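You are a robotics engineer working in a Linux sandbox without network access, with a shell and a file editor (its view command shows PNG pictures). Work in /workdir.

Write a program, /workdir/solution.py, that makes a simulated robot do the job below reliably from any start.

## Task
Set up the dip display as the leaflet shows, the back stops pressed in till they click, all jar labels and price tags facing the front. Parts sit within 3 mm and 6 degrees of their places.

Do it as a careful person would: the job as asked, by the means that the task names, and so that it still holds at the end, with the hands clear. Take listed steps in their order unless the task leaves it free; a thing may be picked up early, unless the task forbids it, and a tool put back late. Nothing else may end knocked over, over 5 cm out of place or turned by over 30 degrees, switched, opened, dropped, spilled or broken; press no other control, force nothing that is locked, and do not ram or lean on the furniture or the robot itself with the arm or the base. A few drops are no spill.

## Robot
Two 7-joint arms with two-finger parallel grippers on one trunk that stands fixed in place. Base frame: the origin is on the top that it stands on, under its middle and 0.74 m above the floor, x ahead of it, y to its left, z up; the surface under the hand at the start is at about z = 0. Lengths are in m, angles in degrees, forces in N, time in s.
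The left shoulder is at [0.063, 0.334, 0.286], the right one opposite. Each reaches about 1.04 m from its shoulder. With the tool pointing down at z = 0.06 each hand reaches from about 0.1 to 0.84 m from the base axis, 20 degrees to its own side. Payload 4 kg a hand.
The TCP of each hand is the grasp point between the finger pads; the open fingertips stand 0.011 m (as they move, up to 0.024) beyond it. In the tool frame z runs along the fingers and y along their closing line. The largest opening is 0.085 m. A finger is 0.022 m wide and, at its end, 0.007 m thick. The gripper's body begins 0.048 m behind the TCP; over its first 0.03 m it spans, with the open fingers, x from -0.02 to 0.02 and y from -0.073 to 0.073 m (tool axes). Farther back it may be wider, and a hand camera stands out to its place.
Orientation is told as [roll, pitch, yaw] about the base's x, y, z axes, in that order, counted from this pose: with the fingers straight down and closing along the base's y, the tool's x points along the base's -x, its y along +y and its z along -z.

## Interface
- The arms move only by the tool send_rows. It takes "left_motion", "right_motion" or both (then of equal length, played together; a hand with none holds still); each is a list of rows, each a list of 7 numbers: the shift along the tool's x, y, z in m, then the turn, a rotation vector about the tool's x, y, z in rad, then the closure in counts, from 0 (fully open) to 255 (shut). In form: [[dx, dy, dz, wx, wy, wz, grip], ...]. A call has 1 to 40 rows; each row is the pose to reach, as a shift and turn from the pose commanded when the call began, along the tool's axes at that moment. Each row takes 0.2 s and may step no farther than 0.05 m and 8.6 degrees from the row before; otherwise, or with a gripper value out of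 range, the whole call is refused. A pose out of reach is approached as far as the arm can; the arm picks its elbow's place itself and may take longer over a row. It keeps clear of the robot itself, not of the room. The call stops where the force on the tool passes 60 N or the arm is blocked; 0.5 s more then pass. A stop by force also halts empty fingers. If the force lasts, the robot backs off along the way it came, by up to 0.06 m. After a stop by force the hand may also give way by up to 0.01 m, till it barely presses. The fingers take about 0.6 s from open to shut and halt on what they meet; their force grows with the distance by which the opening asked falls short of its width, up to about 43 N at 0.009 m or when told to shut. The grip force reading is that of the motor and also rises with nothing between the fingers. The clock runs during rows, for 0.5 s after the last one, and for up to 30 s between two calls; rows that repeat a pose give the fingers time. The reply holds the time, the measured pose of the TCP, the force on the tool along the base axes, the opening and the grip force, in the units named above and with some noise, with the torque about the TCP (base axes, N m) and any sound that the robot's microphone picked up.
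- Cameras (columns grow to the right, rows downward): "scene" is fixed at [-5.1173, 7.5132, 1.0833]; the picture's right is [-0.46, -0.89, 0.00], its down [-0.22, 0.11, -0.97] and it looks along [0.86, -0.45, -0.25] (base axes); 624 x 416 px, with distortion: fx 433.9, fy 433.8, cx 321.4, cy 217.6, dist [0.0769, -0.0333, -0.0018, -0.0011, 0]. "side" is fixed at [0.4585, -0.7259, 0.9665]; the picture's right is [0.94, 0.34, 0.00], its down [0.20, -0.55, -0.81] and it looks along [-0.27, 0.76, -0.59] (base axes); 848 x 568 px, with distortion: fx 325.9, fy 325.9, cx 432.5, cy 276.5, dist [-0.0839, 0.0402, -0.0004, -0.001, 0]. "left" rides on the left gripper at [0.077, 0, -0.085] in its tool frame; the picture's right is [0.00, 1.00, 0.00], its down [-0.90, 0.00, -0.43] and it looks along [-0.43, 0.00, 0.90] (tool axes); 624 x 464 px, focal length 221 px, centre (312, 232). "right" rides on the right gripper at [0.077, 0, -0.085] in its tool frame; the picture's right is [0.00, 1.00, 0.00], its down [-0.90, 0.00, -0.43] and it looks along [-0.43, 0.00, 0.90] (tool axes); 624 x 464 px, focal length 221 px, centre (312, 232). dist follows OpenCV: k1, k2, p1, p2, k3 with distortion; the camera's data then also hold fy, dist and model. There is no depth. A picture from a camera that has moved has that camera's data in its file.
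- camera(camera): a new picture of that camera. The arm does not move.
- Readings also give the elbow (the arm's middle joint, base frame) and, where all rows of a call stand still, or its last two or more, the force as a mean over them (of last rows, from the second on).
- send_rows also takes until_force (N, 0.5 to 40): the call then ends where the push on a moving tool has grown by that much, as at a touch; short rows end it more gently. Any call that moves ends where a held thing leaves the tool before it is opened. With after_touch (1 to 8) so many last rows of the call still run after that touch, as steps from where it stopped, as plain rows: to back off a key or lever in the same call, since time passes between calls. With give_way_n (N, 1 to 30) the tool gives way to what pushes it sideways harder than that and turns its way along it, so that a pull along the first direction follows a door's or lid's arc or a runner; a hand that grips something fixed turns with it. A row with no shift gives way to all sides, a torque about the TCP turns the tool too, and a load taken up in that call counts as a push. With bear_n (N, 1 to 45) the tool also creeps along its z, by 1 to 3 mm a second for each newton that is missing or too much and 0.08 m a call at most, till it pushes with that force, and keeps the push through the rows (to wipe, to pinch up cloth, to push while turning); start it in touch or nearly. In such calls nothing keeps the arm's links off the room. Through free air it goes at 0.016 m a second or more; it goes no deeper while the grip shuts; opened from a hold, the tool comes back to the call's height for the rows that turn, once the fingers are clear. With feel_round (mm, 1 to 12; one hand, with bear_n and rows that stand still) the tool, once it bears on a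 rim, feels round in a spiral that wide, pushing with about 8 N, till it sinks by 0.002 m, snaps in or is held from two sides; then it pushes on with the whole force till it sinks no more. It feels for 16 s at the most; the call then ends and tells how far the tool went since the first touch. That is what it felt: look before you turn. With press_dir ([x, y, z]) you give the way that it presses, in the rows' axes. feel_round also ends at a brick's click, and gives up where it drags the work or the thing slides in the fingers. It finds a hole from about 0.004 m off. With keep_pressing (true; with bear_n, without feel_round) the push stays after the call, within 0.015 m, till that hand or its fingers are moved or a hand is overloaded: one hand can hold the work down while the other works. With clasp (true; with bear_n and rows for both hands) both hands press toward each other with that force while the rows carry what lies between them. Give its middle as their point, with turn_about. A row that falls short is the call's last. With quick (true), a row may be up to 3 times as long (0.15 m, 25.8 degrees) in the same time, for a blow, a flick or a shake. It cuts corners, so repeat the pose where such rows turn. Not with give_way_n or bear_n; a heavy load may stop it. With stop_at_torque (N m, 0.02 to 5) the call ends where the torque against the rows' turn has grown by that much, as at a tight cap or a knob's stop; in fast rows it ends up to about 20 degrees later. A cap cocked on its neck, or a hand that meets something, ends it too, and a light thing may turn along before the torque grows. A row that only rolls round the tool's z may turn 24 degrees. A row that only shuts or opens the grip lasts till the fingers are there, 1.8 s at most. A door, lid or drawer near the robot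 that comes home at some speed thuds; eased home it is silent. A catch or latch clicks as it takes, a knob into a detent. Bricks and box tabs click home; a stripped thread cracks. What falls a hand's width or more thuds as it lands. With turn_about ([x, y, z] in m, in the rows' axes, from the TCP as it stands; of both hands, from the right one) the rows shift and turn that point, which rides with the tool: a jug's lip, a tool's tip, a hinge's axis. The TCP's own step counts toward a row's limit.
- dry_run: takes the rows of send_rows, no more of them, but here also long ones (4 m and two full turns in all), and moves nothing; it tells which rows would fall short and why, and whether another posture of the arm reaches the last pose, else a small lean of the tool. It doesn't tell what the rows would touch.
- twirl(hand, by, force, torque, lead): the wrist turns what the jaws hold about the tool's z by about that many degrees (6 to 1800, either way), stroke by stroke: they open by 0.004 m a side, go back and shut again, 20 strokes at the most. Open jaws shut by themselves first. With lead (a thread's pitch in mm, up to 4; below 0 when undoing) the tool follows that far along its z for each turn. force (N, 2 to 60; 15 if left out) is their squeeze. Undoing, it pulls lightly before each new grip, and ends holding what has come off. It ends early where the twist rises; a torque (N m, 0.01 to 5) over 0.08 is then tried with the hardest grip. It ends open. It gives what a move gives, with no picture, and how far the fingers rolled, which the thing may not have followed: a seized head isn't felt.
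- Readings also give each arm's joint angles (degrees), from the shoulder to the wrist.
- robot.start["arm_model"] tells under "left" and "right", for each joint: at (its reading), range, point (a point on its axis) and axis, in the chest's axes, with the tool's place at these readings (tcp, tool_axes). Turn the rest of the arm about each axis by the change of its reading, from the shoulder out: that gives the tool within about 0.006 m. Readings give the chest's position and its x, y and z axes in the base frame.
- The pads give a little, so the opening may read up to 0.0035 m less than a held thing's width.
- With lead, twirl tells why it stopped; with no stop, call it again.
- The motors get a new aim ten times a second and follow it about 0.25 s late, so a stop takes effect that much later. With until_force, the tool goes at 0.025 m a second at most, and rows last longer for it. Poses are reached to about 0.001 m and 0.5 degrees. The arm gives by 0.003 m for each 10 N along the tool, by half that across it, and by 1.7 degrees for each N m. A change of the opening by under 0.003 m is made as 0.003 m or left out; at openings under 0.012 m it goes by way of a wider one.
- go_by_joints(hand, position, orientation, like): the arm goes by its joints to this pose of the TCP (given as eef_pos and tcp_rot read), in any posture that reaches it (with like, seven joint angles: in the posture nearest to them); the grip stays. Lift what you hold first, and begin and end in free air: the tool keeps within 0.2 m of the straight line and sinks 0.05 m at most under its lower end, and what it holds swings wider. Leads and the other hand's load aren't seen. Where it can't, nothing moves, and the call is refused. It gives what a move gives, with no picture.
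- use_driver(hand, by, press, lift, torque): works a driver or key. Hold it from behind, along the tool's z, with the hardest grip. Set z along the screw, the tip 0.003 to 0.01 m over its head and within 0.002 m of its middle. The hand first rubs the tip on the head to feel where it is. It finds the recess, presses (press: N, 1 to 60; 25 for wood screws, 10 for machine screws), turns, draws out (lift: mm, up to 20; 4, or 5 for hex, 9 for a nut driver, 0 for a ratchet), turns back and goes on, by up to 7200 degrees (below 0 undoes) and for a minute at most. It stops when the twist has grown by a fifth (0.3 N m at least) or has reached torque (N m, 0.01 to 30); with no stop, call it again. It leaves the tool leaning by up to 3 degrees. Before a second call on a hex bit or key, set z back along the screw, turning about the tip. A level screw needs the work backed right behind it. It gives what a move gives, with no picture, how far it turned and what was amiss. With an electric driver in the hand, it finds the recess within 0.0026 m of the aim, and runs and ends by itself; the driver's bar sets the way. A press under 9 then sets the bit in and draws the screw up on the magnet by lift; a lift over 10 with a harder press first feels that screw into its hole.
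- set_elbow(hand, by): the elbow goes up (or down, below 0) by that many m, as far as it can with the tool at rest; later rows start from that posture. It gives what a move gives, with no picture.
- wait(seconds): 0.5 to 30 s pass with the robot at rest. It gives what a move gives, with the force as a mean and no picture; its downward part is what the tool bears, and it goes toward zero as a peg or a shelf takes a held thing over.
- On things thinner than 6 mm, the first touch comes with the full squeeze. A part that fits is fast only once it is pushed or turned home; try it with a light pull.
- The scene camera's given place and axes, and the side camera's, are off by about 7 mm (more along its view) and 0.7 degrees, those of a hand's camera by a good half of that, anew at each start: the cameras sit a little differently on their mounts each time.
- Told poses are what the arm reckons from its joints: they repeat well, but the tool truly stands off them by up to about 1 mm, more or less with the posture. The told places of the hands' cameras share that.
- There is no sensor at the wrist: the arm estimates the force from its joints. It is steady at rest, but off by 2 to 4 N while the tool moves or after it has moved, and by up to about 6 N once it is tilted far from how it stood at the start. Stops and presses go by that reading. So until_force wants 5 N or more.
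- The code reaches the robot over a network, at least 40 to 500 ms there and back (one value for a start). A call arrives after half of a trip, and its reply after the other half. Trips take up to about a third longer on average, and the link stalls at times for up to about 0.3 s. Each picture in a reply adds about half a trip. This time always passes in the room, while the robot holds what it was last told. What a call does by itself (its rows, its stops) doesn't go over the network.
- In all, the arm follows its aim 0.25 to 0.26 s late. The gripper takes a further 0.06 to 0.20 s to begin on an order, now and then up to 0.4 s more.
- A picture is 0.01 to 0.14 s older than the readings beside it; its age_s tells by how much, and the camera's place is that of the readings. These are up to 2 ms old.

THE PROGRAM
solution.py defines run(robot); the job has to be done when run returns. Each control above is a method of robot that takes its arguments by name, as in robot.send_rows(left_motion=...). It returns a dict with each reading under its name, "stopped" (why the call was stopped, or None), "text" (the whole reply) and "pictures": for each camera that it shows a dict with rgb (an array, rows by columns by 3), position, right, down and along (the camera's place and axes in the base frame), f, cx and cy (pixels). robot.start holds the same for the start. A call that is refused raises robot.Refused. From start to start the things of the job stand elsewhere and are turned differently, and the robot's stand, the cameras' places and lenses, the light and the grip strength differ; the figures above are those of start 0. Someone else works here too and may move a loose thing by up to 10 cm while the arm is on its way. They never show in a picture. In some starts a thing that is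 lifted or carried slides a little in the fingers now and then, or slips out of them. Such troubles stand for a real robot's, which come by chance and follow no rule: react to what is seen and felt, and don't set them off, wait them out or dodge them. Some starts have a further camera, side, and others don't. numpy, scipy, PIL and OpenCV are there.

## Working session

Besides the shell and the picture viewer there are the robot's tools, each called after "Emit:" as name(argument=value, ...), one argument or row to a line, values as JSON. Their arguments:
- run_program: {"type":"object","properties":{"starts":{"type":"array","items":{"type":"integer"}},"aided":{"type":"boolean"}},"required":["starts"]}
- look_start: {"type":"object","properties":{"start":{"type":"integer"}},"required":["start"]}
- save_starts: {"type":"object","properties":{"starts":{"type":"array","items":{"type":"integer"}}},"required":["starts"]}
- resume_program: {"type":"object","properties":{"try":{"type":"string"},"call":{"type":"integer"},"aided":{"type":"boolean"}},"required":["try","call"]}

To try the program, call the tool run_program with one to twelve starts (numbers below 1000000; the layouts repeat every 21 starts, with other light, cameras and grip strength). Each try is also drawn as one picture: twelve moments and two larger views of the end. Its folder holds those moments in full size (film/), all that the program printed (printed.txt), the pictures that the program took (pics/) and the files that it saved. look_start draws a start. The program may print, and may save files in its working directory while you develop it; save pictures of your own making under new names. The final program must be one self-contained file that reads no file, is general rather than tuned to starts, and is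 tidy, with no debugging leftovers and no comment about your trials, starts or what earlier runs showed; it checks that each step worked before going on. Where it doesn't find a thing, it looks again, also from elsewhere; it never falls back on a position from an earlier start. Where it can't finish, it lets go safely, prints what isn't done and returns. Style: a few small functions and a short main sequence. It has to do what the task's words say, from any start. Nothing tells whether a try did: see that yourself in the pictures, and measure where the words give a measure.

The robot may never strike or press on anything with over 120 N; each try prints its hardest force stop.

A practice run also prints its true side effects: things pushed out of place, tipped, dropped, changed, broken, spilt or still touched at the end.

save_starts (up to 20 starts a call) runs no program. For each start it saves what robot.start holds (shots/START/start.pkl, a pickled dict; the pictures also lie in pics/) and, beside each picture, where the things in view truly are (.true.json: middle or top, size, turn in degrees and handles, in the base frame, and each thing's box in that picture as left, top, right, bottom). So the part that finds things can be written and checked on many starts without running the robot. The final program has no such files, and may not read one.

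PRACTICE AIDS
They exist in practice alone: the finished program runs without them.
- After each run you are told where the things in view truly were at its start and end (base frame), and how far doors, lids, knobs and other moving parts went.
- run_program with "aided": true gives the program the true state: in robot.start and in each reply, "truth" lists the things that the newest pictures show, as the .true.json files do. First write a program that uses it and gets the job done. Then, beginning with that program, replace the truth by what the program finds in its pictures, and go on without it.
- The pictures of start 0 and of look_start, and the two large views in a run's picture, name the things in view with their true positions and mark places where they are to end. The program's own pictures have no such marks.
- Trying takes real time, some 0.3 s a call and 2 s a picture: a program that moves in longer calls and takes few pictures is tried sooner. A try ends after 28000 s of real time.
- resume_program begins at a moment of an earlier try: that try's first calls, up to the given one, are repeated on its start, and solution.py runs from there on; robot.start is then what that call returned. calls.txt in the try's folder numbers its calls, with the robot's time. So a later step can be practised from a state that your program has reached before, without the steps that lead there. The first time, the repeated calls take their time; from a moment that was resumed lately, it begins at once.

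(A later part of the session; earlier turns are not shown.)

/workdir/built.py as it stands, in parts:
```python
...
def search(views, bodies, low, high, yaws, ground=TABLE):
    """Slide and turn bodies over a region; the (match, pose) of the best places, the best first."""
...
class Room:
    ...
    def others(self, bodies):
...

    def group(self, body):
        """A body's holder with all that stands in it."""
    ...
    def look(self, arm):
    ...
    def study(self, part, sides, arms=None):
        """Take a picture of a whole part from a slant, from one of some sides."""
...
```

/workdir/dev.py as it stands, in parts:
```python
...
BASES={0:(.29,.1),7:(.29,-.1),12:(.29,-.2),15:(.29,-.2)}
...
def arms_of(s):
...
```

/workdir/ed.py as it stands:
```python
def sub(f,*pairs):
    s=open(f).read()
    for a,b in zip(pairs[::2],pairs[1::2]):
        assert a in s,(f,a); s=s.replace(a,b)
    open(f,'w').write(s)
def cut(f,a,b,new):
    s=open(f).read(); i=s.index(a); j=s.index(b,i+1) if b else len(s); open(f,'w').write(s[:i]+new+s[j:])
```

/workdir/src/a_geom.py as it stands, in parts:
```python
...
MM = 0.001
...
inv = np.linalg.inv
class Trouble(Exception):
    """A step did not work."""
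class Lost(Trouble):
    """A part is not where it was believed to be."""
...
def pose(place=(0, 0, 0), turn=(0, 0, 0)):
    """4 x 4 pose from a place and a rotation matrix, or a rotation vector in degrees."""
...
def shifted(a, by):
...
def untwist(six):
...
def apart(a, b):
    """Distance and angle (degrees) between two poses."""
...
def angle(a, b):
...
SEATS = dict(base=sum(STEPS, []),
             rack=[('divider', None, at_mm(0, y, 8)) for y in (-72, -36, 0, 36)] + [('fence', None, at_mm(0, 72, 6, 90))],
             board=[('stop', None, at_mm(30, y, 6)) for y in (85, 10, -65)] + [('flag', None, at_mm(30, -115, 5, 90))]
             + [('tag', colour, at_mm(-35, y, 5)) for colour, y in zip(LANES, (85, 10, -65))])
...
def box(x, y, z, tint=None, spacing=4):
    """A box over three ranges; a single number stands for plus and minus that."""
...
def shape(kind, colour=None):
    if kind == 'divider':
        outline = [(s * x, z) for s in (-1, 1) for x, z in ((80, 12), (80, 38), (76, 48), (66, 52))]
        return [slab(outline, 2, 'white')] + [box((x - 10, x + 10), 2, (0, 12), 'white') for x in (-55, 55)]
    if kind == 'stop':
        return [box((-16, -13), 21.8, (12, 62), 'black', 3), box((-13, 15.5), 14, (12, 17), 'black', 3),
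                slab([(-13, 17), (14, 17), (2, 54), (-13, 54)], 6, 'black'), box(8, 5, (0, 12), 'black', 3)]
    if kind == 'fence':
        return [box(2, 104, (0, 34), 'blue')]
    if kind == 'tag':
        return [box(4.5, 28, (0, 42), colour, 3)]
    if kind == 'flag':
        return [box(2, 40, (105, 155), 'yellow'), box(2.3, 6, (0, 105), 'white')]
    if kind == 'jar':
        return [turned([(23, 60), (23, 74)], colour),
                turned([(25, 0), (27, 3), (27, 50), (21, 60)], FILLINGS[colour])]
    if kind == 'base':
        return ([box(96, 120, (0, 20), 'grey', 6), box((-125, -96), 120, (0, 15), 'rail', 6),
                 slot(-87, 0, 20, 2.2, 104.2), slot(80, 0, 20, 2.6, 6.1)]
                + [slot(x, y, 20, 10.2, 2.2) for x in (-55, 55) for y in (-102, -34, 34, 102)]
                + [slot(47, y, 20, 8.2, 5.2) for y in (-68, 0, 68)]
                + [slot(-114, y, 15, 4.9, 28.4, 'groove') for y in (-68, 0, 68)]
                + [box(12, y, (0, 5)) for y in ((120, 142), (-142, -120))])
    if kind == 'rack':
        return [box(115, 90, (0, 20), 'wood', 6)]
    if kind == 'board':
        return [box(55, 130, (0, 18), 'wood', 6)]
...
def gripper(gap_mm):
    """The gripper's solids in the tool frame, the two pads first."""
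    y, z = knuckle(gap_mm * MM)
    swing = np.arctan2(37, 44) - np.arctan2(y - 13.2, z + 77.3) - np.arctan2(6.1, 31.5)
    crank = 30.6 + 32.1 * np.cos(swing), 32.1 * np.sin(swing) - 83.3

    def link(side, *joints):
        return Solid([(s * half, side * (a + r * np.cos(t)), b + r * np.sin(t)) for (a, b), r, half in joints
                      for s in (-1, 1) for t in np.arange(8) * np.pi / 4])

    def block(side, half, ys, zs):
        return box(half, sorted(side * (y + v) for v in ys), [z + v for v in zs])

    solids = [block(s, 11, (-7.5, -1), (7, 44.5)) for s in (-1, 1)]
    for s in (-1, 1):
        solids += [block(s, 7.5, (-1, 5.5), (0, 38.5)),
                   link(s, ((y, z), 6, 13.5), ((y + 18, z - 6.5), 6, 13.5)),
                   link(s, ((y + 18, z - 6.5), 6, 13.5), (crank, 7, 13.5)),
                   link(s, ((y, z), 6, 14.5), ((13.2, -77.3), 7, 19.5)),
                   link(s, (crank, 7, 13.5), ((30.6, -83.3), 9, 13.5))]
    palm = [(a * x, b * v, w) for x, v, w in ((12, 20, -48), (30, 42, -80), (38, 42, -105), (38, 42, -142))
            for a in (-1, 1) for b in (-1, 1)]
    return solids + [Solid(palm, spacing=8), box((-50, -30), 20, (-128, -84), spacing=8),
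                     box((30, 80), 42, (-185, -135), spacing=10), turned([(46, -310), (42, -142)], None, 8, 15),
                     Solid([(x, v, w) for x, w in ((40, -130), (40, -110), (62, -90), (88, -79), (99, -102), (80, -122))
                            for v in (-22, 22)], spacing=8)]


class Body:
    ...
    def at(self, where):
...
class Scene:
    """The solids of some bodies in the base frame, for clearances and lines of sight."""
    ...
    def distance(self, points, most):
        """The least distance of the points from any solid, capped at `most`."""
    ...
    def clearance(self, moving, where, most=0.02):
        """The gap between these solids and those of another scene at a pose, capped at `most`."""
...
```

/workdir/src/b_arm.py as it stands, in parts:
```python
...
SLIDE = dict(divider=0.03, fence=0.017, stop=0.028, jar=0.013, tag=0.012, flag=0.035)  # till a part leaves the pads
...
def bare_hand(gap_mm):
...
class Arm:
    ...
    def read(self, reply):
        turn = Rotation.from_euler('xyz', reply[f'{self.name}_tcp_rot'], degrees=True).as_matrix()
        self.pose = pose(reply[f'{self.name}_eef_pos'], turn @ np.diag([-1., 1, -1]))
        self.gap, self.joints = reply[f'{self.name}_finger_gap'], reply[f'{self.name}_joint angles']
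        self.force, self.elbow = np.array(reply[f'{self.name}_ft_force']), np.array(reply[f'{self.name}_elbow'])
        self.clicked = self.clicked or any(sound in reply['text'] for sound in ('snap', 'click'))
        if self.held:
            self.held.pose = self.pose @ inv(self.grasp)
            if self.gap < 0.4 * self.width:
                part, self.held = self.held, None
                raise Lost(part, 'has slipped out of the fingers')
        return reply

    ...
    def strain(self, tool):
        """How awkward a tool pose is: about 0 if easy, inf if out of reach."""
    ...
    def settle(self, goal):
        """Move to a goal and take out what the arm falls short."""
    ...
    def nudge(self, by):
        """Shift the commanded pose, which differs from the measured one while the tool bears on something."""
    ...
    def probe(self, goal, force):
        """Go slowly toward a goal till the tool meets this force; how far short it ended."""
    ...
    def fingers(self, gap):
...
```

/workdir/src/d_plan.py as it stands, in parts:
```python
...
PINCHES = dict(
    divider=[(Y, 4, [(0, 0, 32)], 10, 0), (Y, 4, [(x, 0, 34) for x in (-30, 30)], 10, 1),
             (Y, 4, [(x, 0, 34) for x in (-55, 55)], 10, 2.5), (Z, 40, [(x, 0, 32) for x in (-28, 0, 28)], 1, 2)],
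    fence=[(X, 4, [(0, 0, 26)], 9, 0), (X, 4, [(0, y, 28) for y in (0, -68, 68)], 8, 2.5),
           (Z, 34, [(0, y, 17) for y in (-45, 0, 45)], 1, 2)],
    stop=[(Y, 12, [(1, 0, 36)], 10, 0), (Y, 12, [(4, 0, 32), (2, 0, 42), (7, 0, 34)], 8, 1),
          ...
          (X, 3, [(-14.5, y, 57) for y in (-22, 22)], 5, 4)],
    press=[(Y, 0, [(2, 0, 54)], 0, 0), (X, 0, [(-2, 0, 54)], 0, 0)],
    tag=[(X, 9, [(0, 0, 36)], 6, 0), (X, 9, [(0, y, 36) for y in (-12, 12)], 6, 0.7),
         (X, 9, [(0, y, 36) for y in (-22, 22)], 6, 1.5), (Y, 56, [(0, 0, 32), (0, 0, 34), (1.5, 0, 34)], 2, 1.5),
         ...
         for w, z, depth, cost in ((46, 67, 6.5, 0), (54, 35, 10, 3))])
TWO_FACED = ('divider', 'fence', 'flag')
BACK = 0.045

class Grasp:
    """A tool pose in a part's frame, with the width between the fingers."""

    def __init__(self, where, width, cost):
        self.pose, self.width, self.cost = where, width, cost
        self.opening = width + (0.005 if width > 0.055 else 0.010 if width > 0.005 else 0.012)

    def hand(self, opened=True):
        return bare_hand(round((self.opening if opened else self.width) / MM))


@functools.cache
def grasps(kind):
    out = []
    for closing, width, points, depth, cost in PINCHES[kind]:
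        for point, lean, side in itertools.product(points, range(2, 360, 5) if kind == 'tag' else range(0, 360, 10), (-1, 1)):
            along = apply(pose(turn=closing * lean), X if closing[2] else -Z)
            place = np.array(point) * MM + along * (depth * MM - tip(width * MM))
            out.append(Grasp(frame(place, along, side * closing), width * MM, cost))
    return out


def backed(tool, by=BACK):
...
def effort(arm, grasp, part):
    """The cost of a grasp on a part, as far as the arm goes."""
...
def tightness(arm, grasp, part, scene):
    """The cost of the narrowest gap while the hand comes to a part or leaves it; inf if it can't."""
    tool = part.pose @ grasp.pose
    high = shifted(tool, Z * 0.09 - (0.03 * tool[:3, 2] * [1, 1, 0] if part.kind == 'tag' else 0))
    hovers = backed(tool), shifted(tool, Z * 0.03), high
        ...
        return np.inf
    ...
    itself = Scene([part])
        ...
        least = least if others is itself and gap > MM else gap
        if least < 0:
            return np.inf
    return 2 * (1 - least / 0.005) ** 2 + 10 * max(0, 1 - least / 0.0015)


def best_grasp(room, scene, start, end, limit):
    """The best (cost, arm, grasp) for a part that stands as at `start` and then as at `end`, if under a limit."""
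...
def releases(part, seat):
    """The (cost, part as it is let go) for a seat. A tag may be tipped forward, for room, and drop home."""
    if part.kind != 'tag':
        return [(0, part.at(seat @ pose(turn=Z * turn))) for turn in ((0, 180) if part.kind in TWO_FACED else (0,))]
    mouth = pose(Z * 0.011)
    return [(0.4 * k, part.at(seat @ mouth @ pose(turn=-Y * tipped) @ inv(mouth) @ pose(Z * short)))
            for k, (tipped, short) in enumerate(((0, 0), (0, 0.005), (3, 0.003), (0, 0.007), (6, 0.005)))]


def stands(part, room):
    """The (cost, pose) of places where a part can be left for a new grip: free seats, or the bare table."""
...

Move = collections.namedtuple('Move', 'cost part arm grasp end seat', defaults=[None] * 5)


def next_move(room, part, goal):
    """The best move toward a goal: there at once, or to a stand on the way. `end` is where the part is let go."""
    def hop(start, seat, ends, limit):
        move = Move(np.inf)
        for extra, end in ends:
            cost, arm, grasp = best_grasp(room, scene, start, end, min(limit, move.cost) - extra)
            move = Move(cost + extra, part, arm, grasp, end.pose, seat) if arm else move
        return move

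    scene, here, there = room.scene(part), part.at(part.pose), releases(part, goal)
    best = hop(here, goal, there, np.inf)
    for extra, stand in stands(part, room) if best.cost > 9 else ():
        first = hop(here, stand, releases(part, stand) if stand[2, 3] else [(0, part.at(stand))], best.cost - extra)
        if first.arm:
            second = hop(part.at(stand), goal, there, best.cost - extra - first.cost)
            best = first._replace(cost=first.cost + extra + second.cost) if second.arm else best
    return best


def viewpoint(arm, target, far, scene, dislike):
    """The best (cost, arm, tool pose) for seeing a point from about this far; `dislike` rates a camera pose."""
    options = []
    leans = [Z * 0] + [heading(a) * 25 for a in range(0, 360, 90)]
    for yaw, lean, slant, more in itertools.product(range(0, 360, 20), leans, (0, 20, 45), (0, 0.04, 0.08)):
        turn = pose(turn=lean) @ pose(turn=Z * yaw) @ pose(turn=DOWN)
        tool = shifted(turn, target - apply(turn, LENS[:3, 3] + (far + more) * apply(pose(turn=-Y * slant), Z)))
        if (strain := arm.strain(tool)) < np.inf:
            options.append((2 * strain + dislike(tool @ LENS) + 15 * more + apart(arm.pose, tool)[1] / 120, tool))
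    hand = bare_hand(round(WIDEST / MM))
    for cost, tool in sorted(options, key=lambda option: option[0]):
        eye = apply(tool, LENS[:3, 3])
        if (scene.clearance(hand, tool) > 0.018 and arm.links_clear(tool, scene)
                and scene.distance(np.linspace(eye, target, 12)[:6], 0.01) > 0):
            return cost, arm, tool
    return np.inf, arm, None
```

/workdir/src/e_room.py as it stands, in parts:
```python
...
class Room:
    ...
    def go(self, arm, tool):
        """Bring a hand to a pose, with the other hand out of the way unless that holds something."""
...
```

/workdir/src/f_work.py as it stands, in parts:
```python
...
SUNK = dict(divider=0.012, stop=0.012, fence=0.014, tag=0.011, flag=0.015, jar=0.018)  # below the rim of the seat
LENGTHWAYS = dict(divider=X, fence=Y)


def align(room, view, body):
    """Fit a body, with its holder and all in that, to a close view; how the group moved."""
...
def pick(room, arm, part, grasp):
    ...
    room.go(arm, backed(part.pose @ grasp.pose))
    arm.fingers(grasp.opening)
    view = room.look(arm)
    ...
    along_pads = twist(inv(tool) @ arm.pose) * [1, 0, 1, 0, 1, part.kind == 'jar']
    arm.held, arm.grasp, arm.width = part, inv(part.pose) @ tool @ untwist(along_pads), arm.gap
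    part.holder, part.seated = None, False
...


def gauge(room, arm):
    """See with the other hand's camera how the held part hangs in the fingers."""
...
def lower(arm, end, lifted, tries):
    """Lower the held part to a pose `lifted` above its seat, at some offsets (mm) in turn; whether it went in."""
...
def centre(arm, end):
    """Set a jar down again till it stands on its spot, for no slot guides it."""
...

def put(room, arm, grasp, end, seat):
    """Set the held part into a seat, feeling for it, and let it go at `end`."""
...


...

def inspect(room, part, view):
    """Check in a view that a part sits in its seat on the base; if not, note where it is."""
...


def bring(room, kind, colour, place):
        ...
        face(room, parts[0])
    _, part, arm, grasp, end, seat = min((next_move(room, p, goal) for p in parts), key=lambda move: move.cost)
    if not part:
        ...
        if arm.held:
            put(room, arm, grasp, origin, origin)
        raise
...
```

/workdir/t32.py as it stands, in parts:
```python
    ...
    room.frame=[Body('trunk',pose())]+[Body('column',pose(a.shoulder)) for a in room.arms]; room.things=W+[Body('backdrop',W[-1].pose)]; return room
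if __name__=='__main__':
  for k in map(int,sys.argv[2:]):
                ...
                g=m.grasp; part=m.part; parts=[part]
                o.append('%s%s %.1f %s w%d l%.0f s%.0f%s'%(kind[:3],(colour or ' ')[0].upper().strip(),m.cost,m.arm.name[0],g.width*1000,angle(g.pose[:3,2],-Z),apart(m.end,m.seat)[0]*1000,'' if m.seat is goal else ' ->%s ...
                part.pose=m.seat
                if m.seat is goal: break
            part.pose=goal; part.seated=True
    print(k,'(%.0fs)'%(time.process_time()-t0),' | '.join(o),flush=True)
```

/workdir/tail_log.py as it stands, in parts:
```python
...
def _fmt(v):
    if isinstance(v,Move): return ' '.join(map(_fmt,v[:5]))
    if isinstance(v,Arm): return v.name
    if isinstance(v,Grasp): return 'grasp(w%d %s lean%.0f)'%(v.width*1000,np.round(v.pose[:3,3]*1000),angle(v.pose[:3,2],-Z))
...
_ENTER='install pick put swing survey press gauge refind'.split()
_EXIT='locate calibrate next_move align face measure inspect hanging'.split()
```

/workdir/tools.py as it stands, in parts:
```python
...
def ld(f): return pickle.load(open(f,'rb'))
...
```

```bash
cd /workdir; cat runs/015_start26/guard.txt; python - <<'E'
from dev import *
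R=ld('shots/5/start.pkl'); m=R['arm_model']['left']
for k,v in m.items(): print(k,np.round(v,4).tolist())
for s in range(20):
    a=arms_of(s); print(s,a[0].shoulder.round(3),a[1].shoulder.round(3),round(a[0].length,3),BASES[s])
E
```

```text
right 0 15.0 z 0.06 [144. 318.] the arm would meet the robot's body | gap -1 open -1 
right 0 15.0 z 0.09 [144. 318.] the arm would meet the robot's body | gap -1 open -1 
right 0 15.0 z 0.13 [140. 318.] the arm would meet the other arm | gap -5 open -5 
right 0 15.0 z 0.18 [146. 318.] the arm would meet the other arm | gap 1 open 1 
right 0 20.0 z 0.06 [134. 318.] the arm would meet the robot's body | gap -3 open -3 
right 0 20.0 z 0.09 [134. 318.] the arm would meet the robot's body | gap -3 open -3 
right 0 20.0 z 0.13 [132. 318.] the arm would meet the other arm | gap -5 open -5 
right 0 20.0 z 0.18 [138. 318.] the arm would meet the other arm | gap 1 open 1 
right 0 25.0 z 0.06 [130. 318.] the arm would meet the robot's body | gap 2 open 2 
right 0 25.0 z 0.09 [130. 318.] the arm would meet the robot's body | gap 2 open 2 
right 0 25.0 z 0.13 [130. 318.] the arm would meet the robot's body | gap 2 open 2 
right 0 25.0 z 0.18 [130. 318.] the arm would meet the other arm | gap 2 open 2 
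right 0 30.0 z 0.06 [132. 318.] the arm would meet the robot's body | gap 3 open 11 
right 0 30.0 z 0.09 [132. 318.] the arm would meet the robot's body | gap 3 open 12 
right 0 30.0 z 0.13 [130. 318.] the arm would meet the robot's body | gap 1 open 10 
right 0 30.0 z 0.18 [130. 318.] the arm would meet the robot's body | gap 1 open 10 
right 90 20.0 z 0.06 [126. 260.] the arm would meet the robot's body | gap -6 open -6 
right 90 20.0 z 0.09 [126. 258.] the arm would meet the robot's body | gap -6 open -6 
right 90 20.0 z 0.13 [126. 246.] the arm would meet the other arm | gap -1 open -1 
right 90 20.0 z 0.18 [126. 240.] the arm would meet the other arm | gap 3 open 3 
right 90 30.0 z 0.06 [126. 282.] the arm would meet the robot's body | gap -6 open -15 
right 90 30.0 z 0.09 [126. 280.] the arm would meet the other arm | gap -6 open -13 
right 90 30.0 z 0.13 [126. 268.] the arm would meet the other arm | gap -1 open -2 
right 90 30.0 z 0.18 [126. 260.] the arm would meet the other arm | gap 4 open 4 
right 90 45.0 z 0.06 [126. 288.] the arm would meet the robot's body | gap 2 open -20 
right 90 45.0 z 0.09 [126. 288.] the arm would meet the robot's body | gap 2 open -20 
right 90 45.0 z 0.13 [126. 288.] the arm would meet the robot's body | gap 2 open -20 
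right 90 45.0 z 0.18 [126. 288.] the arm would meet the other arm | gap 2 open -20 
left 0 25.0 z 0.06 [152. 318.] joint 4 at its end (1 is at the shoulder) | gap 23 open 23 
left 0 25.0 z 0.09 [144. 318.] joint 4 at its end (1 is at the shoulder) | gap 15 open 15 
left 0 25.0 z 0.13 [132. 318.] the arm would meet the robot's body | gap 4 open 4 
left 0 25.0 z 0.18 [132. 318.] the arm would meet the robot's body | gap 4 open 4 
left 0 28.0 z 0.06 [140. 318.] joint 4 at its end (1 is at the shoulder) | gap 11 open 16 
left 0 28.0 z 0.09 [132. 318.] joint 4 at its end (1 is at the shoulder) | gap 3 open 9 
left 0 28.0 z 0.13 [132. 318.] the arm would meet the robot's body | gap 3 open 9 
left 0 28.0 z 0.18 [132. 318.] the arm would meet the robot's body | gap 3 open 9 
left 0 31.0 z 0.06 [132. 318.] joint 4 at its end (1 is at the shoulder) | gap 3 open 10 
left 0 31.0 z 0.09 [132. 318.] the arm would meet the robot's body | gap 3 open 13 
left 0 31.0 z 0.13 [132. 318.] the arm would meet the robot's body | gap 3 open 13 
left 0 31.0 z 0.18 [132. 318.] the arm would meet the robot's body | gap 3 open 11 
left 0 35.0 z 0.06 [134. 318.] the arm would meet the robot's body | gap 4 open 11 
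left 0 35.0 z 0.09 [132. 318.] the arm would meet the robot's body | gap 2 open 12 
left 0 35.0 z 0.13 [132. 318.] the arm would meet the robot's body | gap 2 open 12 
left 0 35.0 z 0.18 [134. 318.] the arm would meet the robot's body | gap 3 open 13 
left -90 30.0 z 0.06 [126. 268.] joint 4 at its end (1 is at the shoulder) | gap 13 open -2 
left -90 30.0 z 0.09 [126. 276.] joint 4 at its end (1 is at the shoulder) | gap 10 open -9 
left -90 30.0 z 0.13 [126. 290.] joint 4 at its end (1 is at the shoulder) | gap -1 open -22 
left -90 30.0 z 0.18 [126. 292.] the arm would meet the robot's body | gap -3 open -23 
left -90 45.0 z 0.06 [126. 290.] the arm would meet the robot's body | gap 1 open -22 
left -90 45.0 z 0.09 [126. 290.] the arm would meet the robot's body | gap 1 open -22 
left -90 45.0 z 0.13 [126. 290.] the arm would meet the robot's body | gap 1 open -22 
left -90 45.0 z 0.18 [126. 290.] the arm would meet the robot's body | gap 1 open -22 
at [-24.82, 25.17, 19.12, 86.88, -8.55, 69.35, -134.72]
range [[-175.0, 175.0], [-126.0, 126.0], [-175.0, 175.0], [2.0, 145.0], [-175.0, 175.0], [-117.0, 117.0], [-175.0, 175.0]]
point [[0.06, 0.33, -0.1283], [0.0577, 0.3349, 0.0], [0.1363, 0.3782, 0.1904], [0.2217, 0.4111, 0.38], [0.3633, 0.545, 0.3057], [0.4332, 0.6154, 0.2684], [0.4334, 0.6153, 0.101]]
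axis [[0.0, 0.0, -1.0], [-0.4198, 0.9076, 0.0], [0.386, 0.1785, 0.9051], [-0.6657, 0.7331, 0.1393], [0.6587, 0.665, -0.3519], [-0.7104, 0.7038, 0.0001], [0.0004, 0.0006, -1.0]]Traceback (most recent call last):
  File "<stdin>", line 3, in <module>
    return _wrapfunc(a, 'round', decimals=decimals, out=out)
    return _wrapit(obj, method, *args, **kwds)
    result = getattr(arr, method)(*args, **kwds)
numpy._core._exceptions._UFuncOutputCastingError: Cannot cast ufunc 'multiply' output from dtype('float64') to dtype('bool') with casting rule 'same_kind'
```

```bash
cd /workdir; export OMP_NUM_THREADS=1; python t21.py; python t20.py; python - <<'E'
from dev import *
for s in range(20):
    a=arms_of(s); print(s,a[0].shoulder.round(3),a[1].shoulder.round(3),round(a[0].length,3),BASES[s],end=' | ')
E
```

```text
25 [135. 318.  61.]: pad 10.6 ['fence']; pad COL 3.6; pad 10.6 ['fence']; back COL 10.8; kn1 10.9 ['red jar']; inner 3.1 ['red jar']; kn1 2.3 ['yellow jar']; kn2 -1.2 ['yellow jar']; inner 3.1 ['red jar']; palm 5.7 ['red jar']; boxm COL 10.1; cam 1.7 ['red jar']; 
28 [135. 318.  61.]: pad 10.4 ['fence', 'red jar']; pad COL 3.9; pad 10.4 ['fence', 'red jar']; back COL 11.3; kn1 9.9 ['red jar']; inner 0.5 ['red jar']; kn1 0.2 ['yellow jar']; kn2 -3.3 ['yellow jar']; inner 0.5 ['red jar']; palm 3.6 ['red jar']; cam -4.7 ['red jar']; 
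31 [136. 318.  60.]: pad 9.8 ['fence', 'red jar']; pad COL 4.1; pad 9.8 ['fence', 'red jar']; back COL 11.7; kn1 8.8 ['red jar']; inner -1.3 ['red jar']; back 11.5 ['yellow jar']; kn1 -1.8 ['yellow jar']; kn2 -5.5 ['yellow jar']; inner -1.3 ['red jar']; palm 1.3 ['red jar']; cam -2.7 ['red jar']; 
22 [138. 318.  62.]: pad 8.5 ['fence']; pad COL 7.3; pad 8.5 ['fence']; back 11.1 ['fence']; kn1 10.8 ['red jar']; inner 2.5 ['red jar']; back 11.1 ['fence']; kn1 0.8 ['yellow jar']; kn2 -1.0 ['yellow jar']; inner 2.5 ['red jar']; palm 7.7 ['red jar']; boxm COL 8.1; cam 8.0 ['red jar']; 
25 [135. 318.  67.]: pad COL 3.6; back COL 10.8; inner 5.3 ['red jar']; kn1 1.9 ['yellow jar']; kn2 0.9 ['yellow jar']; inner 5.3 ['red jar']; palm 11.7 ['red jar']; boxm COL 10.1; cam 7.7 ['red jar']; 
m 2.4 jars 2.5 lean 22 tip(-1,34) short 7 col 2.4 area 76
m 2.1 jars 2.6 lean 21 tip(0,34) short 7 col 2.1 area 72
m 1.8 jars 1.8 lean 21 tip(0,32) short 7 col 2.1 area 90
m 1.8 jars 1.8 lean 21 tip(0,34) short 5 col 2.1 area 72
m 2.4 jars 2.5 lean 22 tip(-1,34) short 7 col 2.4 area 76
m 2.1 jars 2.6 lean 21 tip(0,34) short 7 col 2.1 area 72
m 1.8 jars 1.8 lean 21 tip(0,32) short 7 col 2.1 area 90
m 1.8 jars 1.8 lean 21 tip(0,34) short 5 col 2.1 area 72
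m 1.8 jars 1.8 lean 21 tip(0,32) short 7 col 2.1 area 90
m 1.8 jars 1.8 lean 22 tip(-1,32) short 7 col 2.4 area 94
m 1.1 jars 1.1 lean 21 tip(0,30) short 7 col 2.1 area 108
m 1.1 jars 1.1 lean 21 tip(0,32) short 5 col 2.1 area 90
m 1.1 jars 1.1 lean 21 tip(0,30) short 7 col 2.1 area 108
m 1.1 jars 1.2 lean 21 tip(-1,28) short 7 col 1.1 area 130
m 1.1 jars 1.2 lean 21 tip(-1,30) short 5 col 1.1 area 112
m 1.1 jars 2.1 lean 21 tip(-1,30) short 7 col 1.1 area 112
0 [0.06  0.33  0.286] [ 0.06  -0.33   0.286] 0.31 (0.29, 0.1) | 1 [0.06  0.33  0.286] [ 0.06  -0.33   0.286] 0.31 (0.24, -0.25) | 2 [0.06  0.33  0.286] [ 0.06  -0.33   0.286] 0.31 (0.29, 0.2) | 3 [0.06  0.33  0.286] [ 0.06  -0.33   0.286] 0.31 (0.29, 0.2) | 4 [0.06  0.33  0.286] [ 0.06  -0.33   0.286] 0.31 (0.29, 0.2) | 5 [0.06  0.33  0.286] [ 0.06  -0.33   0.286] 0.31 (0.24, 0.25) | 6 [0.06  0.33  0.286] [ 0.06  -0.33   0.286] 0.31 (0.29, 0.2) | 7 [0.06  0.33  0.286] [ 0.06  -0.33   0.286] 0.31 (0.29, -0.1) | 8 [0.06  0.33  0.286] [ 0.06  -0.33   0.286] 0.31 (0.29, 0.2) | 9 [0.06  0.33  0.286] [ 0.06  -0.33   0.286] 0.31 (0.29, 0.2) | 10 [0.06  0.33  0.286] [ 0.06  -0.33   0.286] 0.31 (0.24, -0.25) | 11 [0.06  0.33  0.286] [ 0.06  -0.33   0.286] 0.31 (0.29, 0.2) | 12 [0.06  0.33  0.286] [ 0.06  -0.33   0.286] 0.31 (0.29, -0.2) | 13 [0.06  0.33  0.286] [ 0.06  -0.33   0.286] 0.31 (0.24, 0.25) | 14 [0.06  0.33  0.286] [ 0.06  -0.33   0.286] 0.31 (0.24, -0.25) | 15 [0.06  0.33  0.286] [ 0.06  -0.33   0.286] 0.31 (0.29, -0.2) | 16 [0.06  0.33  0.286] [ 0.06  -0.33   0.286] 0.31 (0.24, 0.25) | 17 [0.06  0.33  0.286] [ 0.06  -0.33   0.286] 0.31 (0.29, 0.2) | 18 [0.06  0.33  0.286] [ 0.06  -0.33   0.286] 0.31 (0.24, -0.25) | 19 [0.06  0.33  0.286] [ 0.06  -0.33   0.286] 0.31 (0.29, 0.2) | 
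```

```bash
cd /workdir; grep -c "left the tool" runs/*/texts.txt | grep -v ":0"; grep -h -B2 -A6 "left the tool" runs/*/log.txt | cut -c1-260 | head -70; grep -h "left the tool" runs/*/texts.txt | cut -c1-400
```

```text
runs/017_start21/texts.txt:1
runs/017_start28/texts.txt:2
  = measure red jar@[ 335.1 -196.1   -0.9]/-39 -> red jar@[ 335.  -196.1   -0.9]/-39 (0.0s)
      #345 t=540 send_rows left 10 [ 334.7 -195.8   81.4] F [0.4, 0.8, 1.0] gap 0.0564  
      #350 t=547 send_rows left  [ 335.6 -195.9  106.3] F [0.7, -0.5, 1.1] gap 0.0116 stopped in row 4 (left hand): the held thing left the tool; the commanded pose is now the measured one 
 !! pick: Lost the red jar has slipped out of the fingers
the red jar has slipped out of the fingers
 look #356 left (peek) 
 look #360 left (peek) 
> install #360 t=557 jar yellow [ 1.5  0.  20. ]/0.0
      #361 t=560 set_elbow left 0.02779326789928882 [ 200.4 -196.9  127.8] F [2.0, -0.2, -0.8] gap 0.0851  
--
      #484 t=856 send_rows right 10 [ 344.5 -491.5   83.7] F [-0.1, -0.5, -1.8] gap 0.0563  
 > put #489 t=864 right grasp(w46 [ 0.  0. 83.] lean0) [234.3 -99.9  19.8]/0.0 [234.3 -99.9  19.8]/0.0
      #491 t=866 send_rows right  [ 344.7 -492.2  207.8] F [-0.6, 0.8, -1.5] gap 0.0 stopped in row 3 (right hand): the held thing left the tool; the commanded pose is now the measured one 
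 !! put: Lost the yellow jar has slipped out of the fingers
the yellow jar has slipped out of the fingers
 look #496 right (peek) 
 look #501 right (peek) 
> install #501 t=882 jar red [-55.5  68.   20. ]/0.0
 = face red jar@[ 501.  -438.1   -0. ]/0 -> None (0.0s)
--
      #509 t=896 send_rows right 10 [ 496.9 -441.3   81.8] F [1.3, 0.5, -0.7] gap 0.0563  
 > put #514 t=904 right grasp(w46 [-4.  4. 82.] lean20) [234.3 -31.9  19.8]/0.0 [234.3 -31.9  19.8]/0.0
      #516 t=906 send_rows right  [ 496.3 -442.3  239.4] F [0.0, -1.5, -3.9] gap 0.0287 stopped in row 4 (right hand): the held thing left the tool; the commanded pose is now the measured one 
 !! put: Trouble the right hand did not get through: stopped in row 4 (right hand): the held thing left the tool; the commanded pose is now the measured one
 > put #516 t=906 right grasp(w46 [-4.  4. 82.] lean20) [ 501.  -438.1   -0. ]/78.4 [ 501.  -438.1   -0. ]/78.4
 !! put: Lost the red jar has slipped out of the fingers
the red jar has slipped out of the fingers
 look #523 right (peek) 
 look #527 right (peek) 
> install #527 t=918 tag green [-114.  -68.    4.]/0.0
stopped in row 4 (left hand): the held thing left the tool; the commanded pose is now the measured one
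stopped in row 3 (right hand): the held thing left the tool; the commanded pose is now the measured one
stopped in row 4 (right hand): the held thing left the tool; the commanded pose is now the measured one
```

```bash
cd /workdir; grep -H "\* true-est" runs/01[2367]*/log.txt | python3 -c "
import sys,re
for l in sys.stdin:
    m=re.search(r'runs/(\w+)/log.txt:.*look #(\d+) (\w+) \((\w+)\).*?([\w ]+)\* true-est \[(.*?)\] yaw (\S+) tilt (\d+)',l)
    if m:
        v=[float(x) for x in m.group(6).split()]
        if v[2]<-2.5 or abs(float(m.group(7)))>2.5 or int(m.group(8))>2: print(m.group(1),m.group(2),m.group(4),m.group(5),v,m.group(7),m.group(8))
"; grep -h "\* true-est" runs/01[2367]*/log.txt | grep -c "(put)"
```

```text
012_start23 158 put  divider [0.1, -0.7, -8.0] 0.2 1
012_start26 204 pick  stop [107.8, 356.3, 2.1] 9.2 0
012_start26 210 put  stop [0.9, 67.1, -20.0] -0.4 0
012_start26 243 pick  stop [121.7, 362.5, 2.1] 10.1 0
012_start26 249 put  stop [0.9, 67.7, -20.3] 0.5 0
013_start21 166 put  divider [-0.2, 0.3, -4.4] -0.1 0
013_start23 232 put  stop [0.7, 68.9, -48.3] 0.3 0
013_start26 218 put  stop [-0.2, 68.6, -48.8] 0.1 0
013_start26 257 put  stop [-0.9, 135.9, -48.6] -0.1 0
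013_start26 432 put  green jar [0.6, -0.2, 1.5] -132.2 1
013_start28 124 put  divider [-0.3, -0.7, -6.3] -0.1 0
016_start21 95 put  divider [-0.3, 0.6, -5.8] 0.1 0
016_start21 143 put  divider [-0.3, -0.1, -4.3] -0.0 0
016_start21 192 put  stop [-2.2, 0.3, -2.4] -0.1 3
016_start21 216 put  stop [-0.2, 69.0, -47.2] -0.1 0
016_start21 252 put  stop [0.0, 68.1, -47.2] -0.1 0
016_start21 291 put  fence [-0.1, -0.4, -4.3] -0.0 4
016_start22 194 put  stop [-153.6, -157.2, -49.6] 7.1 0
016_start22 253 put  stop [-1.0, 2.6, -2.8] -0.1 7
016_start22 293 put  fence [0.1, 2.4, -3.7] 0.0 0
016_start22 458 put  green jar [-0.4, 0.2, 2.1] 4.3 2
016_start23 167 put  divider [0.5, -0.2, -6.6] -0.1 0
016_start23 247 put  stop [0.9, 68.3, -47.6] -0.1 0
016_start23 285 put  stop [0.5, 136.4, -46.4] 0.1 0
016_start28 279 put  stop [1.1, -67.2, -47.8] 0.1 0
016_start28 319 put  fence [0.6, 0.4, -7.9] -0.2 0
017_start21 236 put  stop [-1.5, 69.2, -47.8] -0.1 0
017_start21 271 put  stop [-0.4, 136.8, -47.5] 0.1 0
017_start21 564 put  red tag [-2.5, -0.9, 3.6] 0.2 4
017_start21 596 put  red tag [-1.8, 0.7, -2.4] -0.1 7
017_start21 688 put  yellow tag [-0.2, 0.0, -1.5] -0.3 4
017_start21 732 put  yellow tag [-0.9, -0.1, -1.7] -0.3 3
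017_start21 761 put  yellow tag [0.6, -0.4, 3.9] 0.1 5
017_start21 912 put  flag [-3.6, -0.2, -12.1] 0.2 3
017_start22 217 put  stop [-154.1, -156.9, -49.5] 6.6 0
017_start22 279 put  stop [-0.2, -66.4, -47.3] 0.1 0
017_start22 349 put  fence [0.5, -0.2, -3.5] 0.2 1
017_start22 546 put  yellow jar [-0.3, -0.0, 1.1] -2.8 0
017_start24 186 put  divider [-0.4, 0.2, -3.3] 0.1 1
017_start24 218 put  divider [-1.1, -0.3, -23.5] -0.0 1
017_start24 305 put  stop [-0.1, 68.0, -47.8] 0.2 0
017_start24 351 put  stop [0.1, 135.6, -47.8] 0.0 0
017_start24 745 put  yellow tag [0.4, 0.1, 4.4] -0.1 5
017_start24 771 put  yellow tag [0.2, 0.8, 4.3] -0.4 5
017_start24 800 put  yellow tag [-0.4, 0.5, 4.0] -0.1 4
017_start24 829 put  green tag [-0.2, -1.2, -0.2] -0.1 6
017_start25 288 put  stop [0.7, 68.4, -47.8] -0.1 0
017_start25 435 put  yellow jar [-0.2, -0.1, 0.0] -2.9 0
017_start25 661 put  yellow tag [-0.5, -0.4, 5.7] 0.1 3
017_start25 690 put  green tag [0.2, -0.7, -0.3] -0.1 7
017_start27 230 put  stop [1.5, 68.2, -47.7] 0.1 0
017_start27 267 put  stop [1.3, 136.6, -47.0] 0.1 0
017_start27 432 put  green jar [0.7, -0.6, -0.8] -6.9 0
017_start27 607 put  yellow tag [0.0, 0.4, -2.8] 0.7 1
017_start27 651 put  yellow tag [-0.9, -2.4, 5.9] 0.1 6
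017_start27 688 put  green tag [0.7, -2.1, -0.7] 0.1 6
017_start28 191 put  divider [-1.1, -0.3, -6.5] 0.1 0
017_start28 224 put  stop [-86.4, -181.6, -48.8] -3.9 0
017_start28 300 put  stop [0.2, -68.5, -48.1] 0.1 0
204
```

```bash
cd /workdir; cp -r src src_bak1; python - <<'E'
from ed import *
sub('src/a_geom.py',"box((-50, -30), 20, (-128, -84), spacing=8)","box((-52, -30), 20, (-128, -84), spacing=8)")
sub('src/b_arm.py',"if self.gap < 0.4 * self.width:","if self.gap < 0.4 * self.width or 'left the tool' in reply['text']:")
sub('src/d_plan.py',
"""    press=[(Y, 0, [(2, 0, 54)], 0, 0), (X, 0, [(-2, 0, 54)], 0, 0)],
""","",
"TWO_FACED = (","""# Points on top of each kind, where the shut fingertips press it home.
TOPS = dict(divider=[(0, 0, 52)], fence=[(0, 0, 34)], stop=[(1, 0, 54)], tag=[(0, y, 42) for y in (0, -18, 18)],
            flag=[(0, 0, 155)])
TWO_FACED = (""",
"""def grasps(kind):
    out = []
    for closing, width, points, depth, cost in PINCHES[kind]:
        for point, lean, side in itertools.product(points, range(2, 360, 5) if kind == 'tag' else range(0, 360, 10), (-1, 1)):
""","""def grasps(kind, pressing=False):
    out = []
    for closing, width, points, depth, cost in [(c, 0, TOPS[kind], 0, 0) for c in (X, Y)] if pressing else PINCHES[kind]:
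        for point, lean, side in itertools.product(points, range(3, 360, 5) if kind == 'tag' else range(0, 360, 10), (-1, 1)):
""",
"""        if least < 0:
            return np.inf
""","""        if least < -MM:
            return np.inf
""",
"""    if part.kind != 'tag':
        return [(0, part.at(seat @ pose(turn=Z * turn)))""","""    if part.kind != 'tag' or seat[2, 3] < 2 * MM:
        return [(0, part.at(seat @ pose(turn=Z * turn)))""",
"enumerate(((0, 0), (0, 0.005), (3, 0.003), (0, 0.007), (6, 0.005)))","enumerate(((0, 0), (0, 0.005), (3, 0.003), (0, 0.007), (6, 0.005), (1.5, 0.007), (-1.5, 0.007)))",
"Move = collections.namedtuple('Move', 'cost part arm grasp end seat', defaults=[None] * 5)","Move = collections.namedtuple('Move', 'cost part arm grasp seat', defaults=[None] * 4)",
)
cut('src/d_plan.py','def next_move','def viewpoint','''def next_move(room, part, goal):
    """The best move toward a goal: there at once, or to a stand on the way."""
    @functools.cache
    def ends(k):
        return releases(part, seats[k][1])

    def hop(start, k, limit):
        move = Move(np.inf)
        for extra, end in ends(k):
            cost, arm, grasp = best_grasp(room, scene, start, end, min(limit, move.cost) - extra)
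            move = Move(cost + extra, part, arm, grasp, seats[k][1]) if arm else move
        return move

    scene, here, seats = room.scene(part), part.at(part.pose), [(0, goal)] + stands(part, room)
    best = hop(here, 0, np.inf)
    for k, (extra, stand) in list(enumerate(seats))[1:] if best.cost > 9 else ():
        first = hop(here, k, best.cost - extra)
        if first.arm:
            second = hop(part.at(stand), 0, best.cost - extra - first.cost)
            best = first._replace(cost=first.cost + extra + second.cost) if second.arm else best
    return best


def release(room, arm, seat):
    """Where best to let the held part go over a seat, gripped as it is now."""
    grasp, scene = Grasp(arm.grasp, arm.width, 0), room.scene(arm.held)
    costs = {end: extra + effort(arm, grasp, end) + tightness(arm, grasp, end, scene)
             + apart(arm.pose, end.pose @ arm.grasp)[1] / 90 for extra, end in releases(arm.held, seat)}
    if min(costs.values()) == np.inf:
        raise Trouble(f'the {arm.held} has swung too far in the fingers')
    return min(costs, key=costs.get).pose


def best_press(room, part):
    """The arm, and the tool pose in the part's frame, with which shut fingertips best touch its top."""
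    scene, itself, here, hand = room.scene(part), Scene([part]), part.at(part.pose), bare_hand(0)
    best = np.inf, None, None
    for cost, arm, grasp in sorted(((effort(arm, g, here) + arm.idle, arm, g) for arm in room.arms
                                    for g in grasps(part.kind, True)), key=lambda option: option[0]):
        if cost < min(best[0], 6):
            tools = [shifted(part.pose @ grasp.pose, Z * h) for h in np.arange(0, 0.006, 0.0005)]
            tool = next((t for t in tools if itself.clearance(hand, t, MM) > -0.0002), None)
            ways = [] if tool is None else [shifted(tool, Z * h) for h in (-0.003, 0.015, 0.03)]
            gap = min((scene.clearance(hand, t, 0.005) * (arm.strain(t) < np.inf) for t in ways), default=0)
            cost += 4 * (1 - gap / 0.005) if gap > MM else np.inf
            best = (cost, arm, inv(part.pose) @ tool) if cost < best[0] else best
    if not best[1]:
        raise Trouble(f'no hand can press the {part}')
    return best[1:]


''')
cut('src/f_work.py','def put(','def inspect(','''def hover(room, arm, end):
    """The tool pose above a seat from which the held part can be moved about, even if it has slid."""
    things, part = Scene(room.others([arm.held])), Scene([arm.held.at(pose())])
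    rise = next((h for h in np.arange(0.015, 0.09, 0.005) if things.clearance(part, shifted(end, Z * h)) > 0.006), 0.09)
    return shifted(end @ arm.grasp, Z * (rise + SLIDE[arm.held.kind]))


def put(room, arm, seat):
    """Set the held part into a seat, feeling for it, and let it go."""
    part = arm.held
    holder = next((b for b in room.things if b.kind in SEATS and Scene([b]).distance(seat[None, :3, 3], 0.01) < MM), None)
    room.go(arm, hover(room, arm, release(room, arm, seat)))
    if holder:
        seat = align(room, room.look(arm), holder) @ seat
    arm.clicked = False
    for tries in SEARCH:
        end = release(room, arm, seat)
        if lower(arm, end, apart(end, seat)[0], tries):
            break
        arm.move(hover(room, arm, end))
        gauge(room, arm)
    else:
        raise Trouble(f'the {part} does not go in')
    if part.kind == 'jar' and holder:
        centre(arm, end)
    arm.held, part.pose, part.holder = None, seat, holder
    arm.fingers(opening(arm.width))
    arm.move(backed(arm.pose), 0.015)


def push(arm, free, most):
    """From a touch, bear down harder and harder, till there is a click or this force; then ease off."""
    sunk = np.zeros(3)
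    while not arm.clicked and np.linalg.norm(arm.force) < most and sunk[2] > -0.06:
        force = arm.force - free
        step = np.r_[force[:2] * 0.0002, -0.005 if force[2] < 30 else -0.002]
        sunk += step
        if arm.nudge(step)['stopped']:
            return
    arm.nudge(-sunk)


def press(room, part):
    """Press a part home with the shut fingertips: a stop till it clicks, others till their top is at its height."""
    arm, touch = best_press(room, part)
    room.go(arm, shifted(part.pose @ touch, Z * 0.03))
    arm.fingers(0)
    align(room, room.look(arm), part)
    tool = part.pose @ touch
    arm.settle(shifted(tool, Z * 0.015))
    free, arm.clicked = arm.force, False
    arm.probe(shifted(tool, -Z * 0.012), 10)
    if arm.pose[2, 3] - tool[2, 3] > (-0.004 if part.kind == 'stop' else 0.002):
        push(arm, free, 53 if part.kind == 'stop' else 20)
    proud = arm.pose[2, 3] - tool[2, 3]
    arm.nudge(Z * 0.002)
    arm.move(shifted(tool, Z * 0.03))
    if proud < -0.004:
        raise Lost(part, 'is not in its place')
    if part.kind == 'stop' and not arm.clicked or proud > 0.003:
        part.pose = shifted(part.pose, Z * max(proud, 0))
        raise Trouble(f'the {part} does not go home')
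    return proud


''')
sub('src/f_work.py',
"LENGTHWAYS = dict(divider=X, fence=Y)\n","""LENGTHWAYS = dict(divider=X, fence=Y)
# Offsets (mm) at which a seat is felt for; between the rounds, the other hand sees how the part hangs.
SEARCH = ([(0, 0), (1, 0), (-1, 0)], [(0, 0), (0, 2), (0, -2), (2, 0), (-2, 0)], [(0, 0), (2, 2), (-2, -2), (2, -2), (-2, 2)])
""",
"_, part, arm, grasp, end, seat =","_, part, arm, grasp, seat =",
"put(room, arm, grasp, end, seat)","put(room, arm, seat)",
"put(room, arm, grasp, origin, origin)","put(room, arm, origin)",
"""    if kind == 'stop':
        if not arm.clicked:
            press(room, part)
    elif kind == 'jar':
        inspect(room, part, room.look(arm))
    else:
        inspect(room, part, room.study(part, [side * part.pose[:3, int(kind == 'divider')] for side in (-1, 1)]))
""","""    if kind == 'jar':
        inspect(room, part, room.look(arm))
        room.study(part, [-part.pose[:3, 0]])
    elif not (kind == 'stop' and arm.clicked):
        press(room, part)
""",
"arm.fingers(grasp.opening)","arm.fingers(opening(grasp.width))")
sub('src/d_plan.py','''class Grasp:''','''def opening(width):
    """How wide the fingers open round a part."""
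    return width + (0.005 if width > 0.055 else 0.010 if width > 0.005 else 0.012)


class Grasp:''',
"""        self.opening = width + (0.005 if width > 0.055 else 0.010 if width > 0.005 else 0.012)
""","",
"(self.opening if opened else self.width)","(opening(self.width) if opened else self.width)")
sub('src/f_work.py',"tool @ untwist(along_pads), arm.gap","tool @ untwist(along_pads), grasp.width")
sub('tail_log.py',"' '.join(map(_fmt,v[:5]))\n    if isinstance(v,Arm)","' '.join(map(_fmt,v))\n    if isinstance(v,Arm)","measure inspect hanging","measure inspect hanging release best_press")
sub('t32.py',"""apart(m.end,m.seat)[0]*1000,""","""short(room,m),""","if __name__","""def short(room,m):
    a=m.arm; a.held,a.grasp,a.width=m.part,m.grasp.pose,m.grasp.width; e=release(room,a,m.seat); a.held=None; return apart(e,m.seat)[0]*1000
if __name__""",
"            part.pose=goal; part.seated=True","""            part.pose=goal; part.seated=True
            if str(i) in sys.argv[1] and kind!='jar':
                try: a,T=best_press(room,part); o.append('P %s %s l%.0f c%s'%(a.name[0],(T[:3,3]*1000).round(),angle(T[:3,2],-Z),'X' if abs(T[0,1])>.5 else 'Y'))
                except Trouble as e: o.append(str(e))""")
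E
export OMP_NUM_THREADS=1; python -c "import dev"; (python t32.py 5 1 5 10 > o1.txt &  python t32.py 01256 0 12 > o2.txt; wait); cat o1.txt o2.txt
```

```text
1 (88s) tagG 15.4 r w9 l3 s0 ->[360. 240.   0.] | tagG 8.4 l w56 l23 s7 | no hand can press the green tag | tagY 10.7 r w9 l8 s0 ->[360. 240.   0.] | tagY 3.2 l w56 l8 s5 | P l [ 1. 18. 66.] l3 cY | tagR 11.3 r w9 l23 s0 ->[400. 120.   0.] | tagR 2.6 l w9 l7 s5 | P l [-1.  0. 66.] l2 cY
5 (13s) tagR 8.6 r w56 l23 s7 | no hand can press the red tag | tagY 3.6 r w56 l8 s5 | P r [  1. -18.  66.] l3 cY | tagG 5.7 r w56 l12 s7 | P r [-1.  0. 66.] l2 cY
10 (85s) tagG 15.7 r w9 l3 s0 ->[160. 200.   0.] | tagG 9.1 l w56 l23 s7 | no hand can press the green tag | tagY 11.2 r w9 l8 s0 ->[360. 280.   0.] | tagY 3.2 l w56 l8 s5 | P l [ 1. 18. 66.] l3 cY | tagR 6.6 l w9 l22 s0 | P l [-1.  0. 66.] l2 cY
0 (17s) div 0.8 r w4 l0 s0 | P r [ 0.  0. 76.] l0 cX | div 1.0 l w4 l10 s0 | P r [ 0.  0. 76.] l0 cX | div 1.2 r w4 l10 s0 | P l [ 0.  0. 76.] l0 cX | div 1.2 l w4 l10 s0 | P l [ 0.  0. 76.] l0 cX | sto 0.2 l w12 l0 s0 | P l [ 1.  0. 78.] l0 cX | sto 0.0 l w12 l0 s0 | P l [ 1.  0. 78.] l0 cX | sto 5.3 l w3 l10 s0 | P l [ 1.  0. 78.] l0 cX | fen 2.9 l w4 l10 s0 | P r [ 0.  0. 58.] l0 cX | tagR 2.8 r w56 l13 s0 | P r [-1.  0. 66.] l2 cY | tagY 3.2 l w9 l8 s5 | P r [-1.  0. 66.] l2 cY | tagG 3.0 l w56 l3 s5 | P r [-1.  0. 66.] l2 cY | fla 0.6 l w4 l0 s0 | P l [  0.   0. 179.] l0 cX
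12 (38s) div 0.7 l w4 l0 s0 | P l [ 0.  4. 76.] l10 cX | div 0.5 l w4 l10 s0 | P l [ 0.  4. 76.] l10 cX | div 0.4 r w4 l10 s0 | P l [ 0.  0. 76.] l0 cX | div 0.2 r w4 l0 s0 | P l [ 0.  0. 76.] l0 cX | sto 0.6 r w12 l10 s0 | P r [ 5.  0. 78.] l10 cY | sto 1.9 r w12 l10 s0 | P r [ 1.  0. 78.] l0 cX | sto 5.7 r w3 l10 s0 | P l [ 1.  0. 78.] l0 cX | fen 3.5 r w4 l10 s0 | P l [ 0.  0. 58.] l0 cX | tagG 8.2 r w9 l3 s0 ->[400.   0.   0.] | tagG 1.8 l w56 l2 s0 | P l [-1. 18. 66.] l2 cY | tagY 6.3 r w56 l18 s7 | P l [-1.  0. 66.] l2 cY | tagR 7.7 r w56 l23 s7 | P l [-1.  0. 66.] l2 cY | fla 0.0 r w4 l0 s0 | P r [  0.   0. 179.] l0 cX
```

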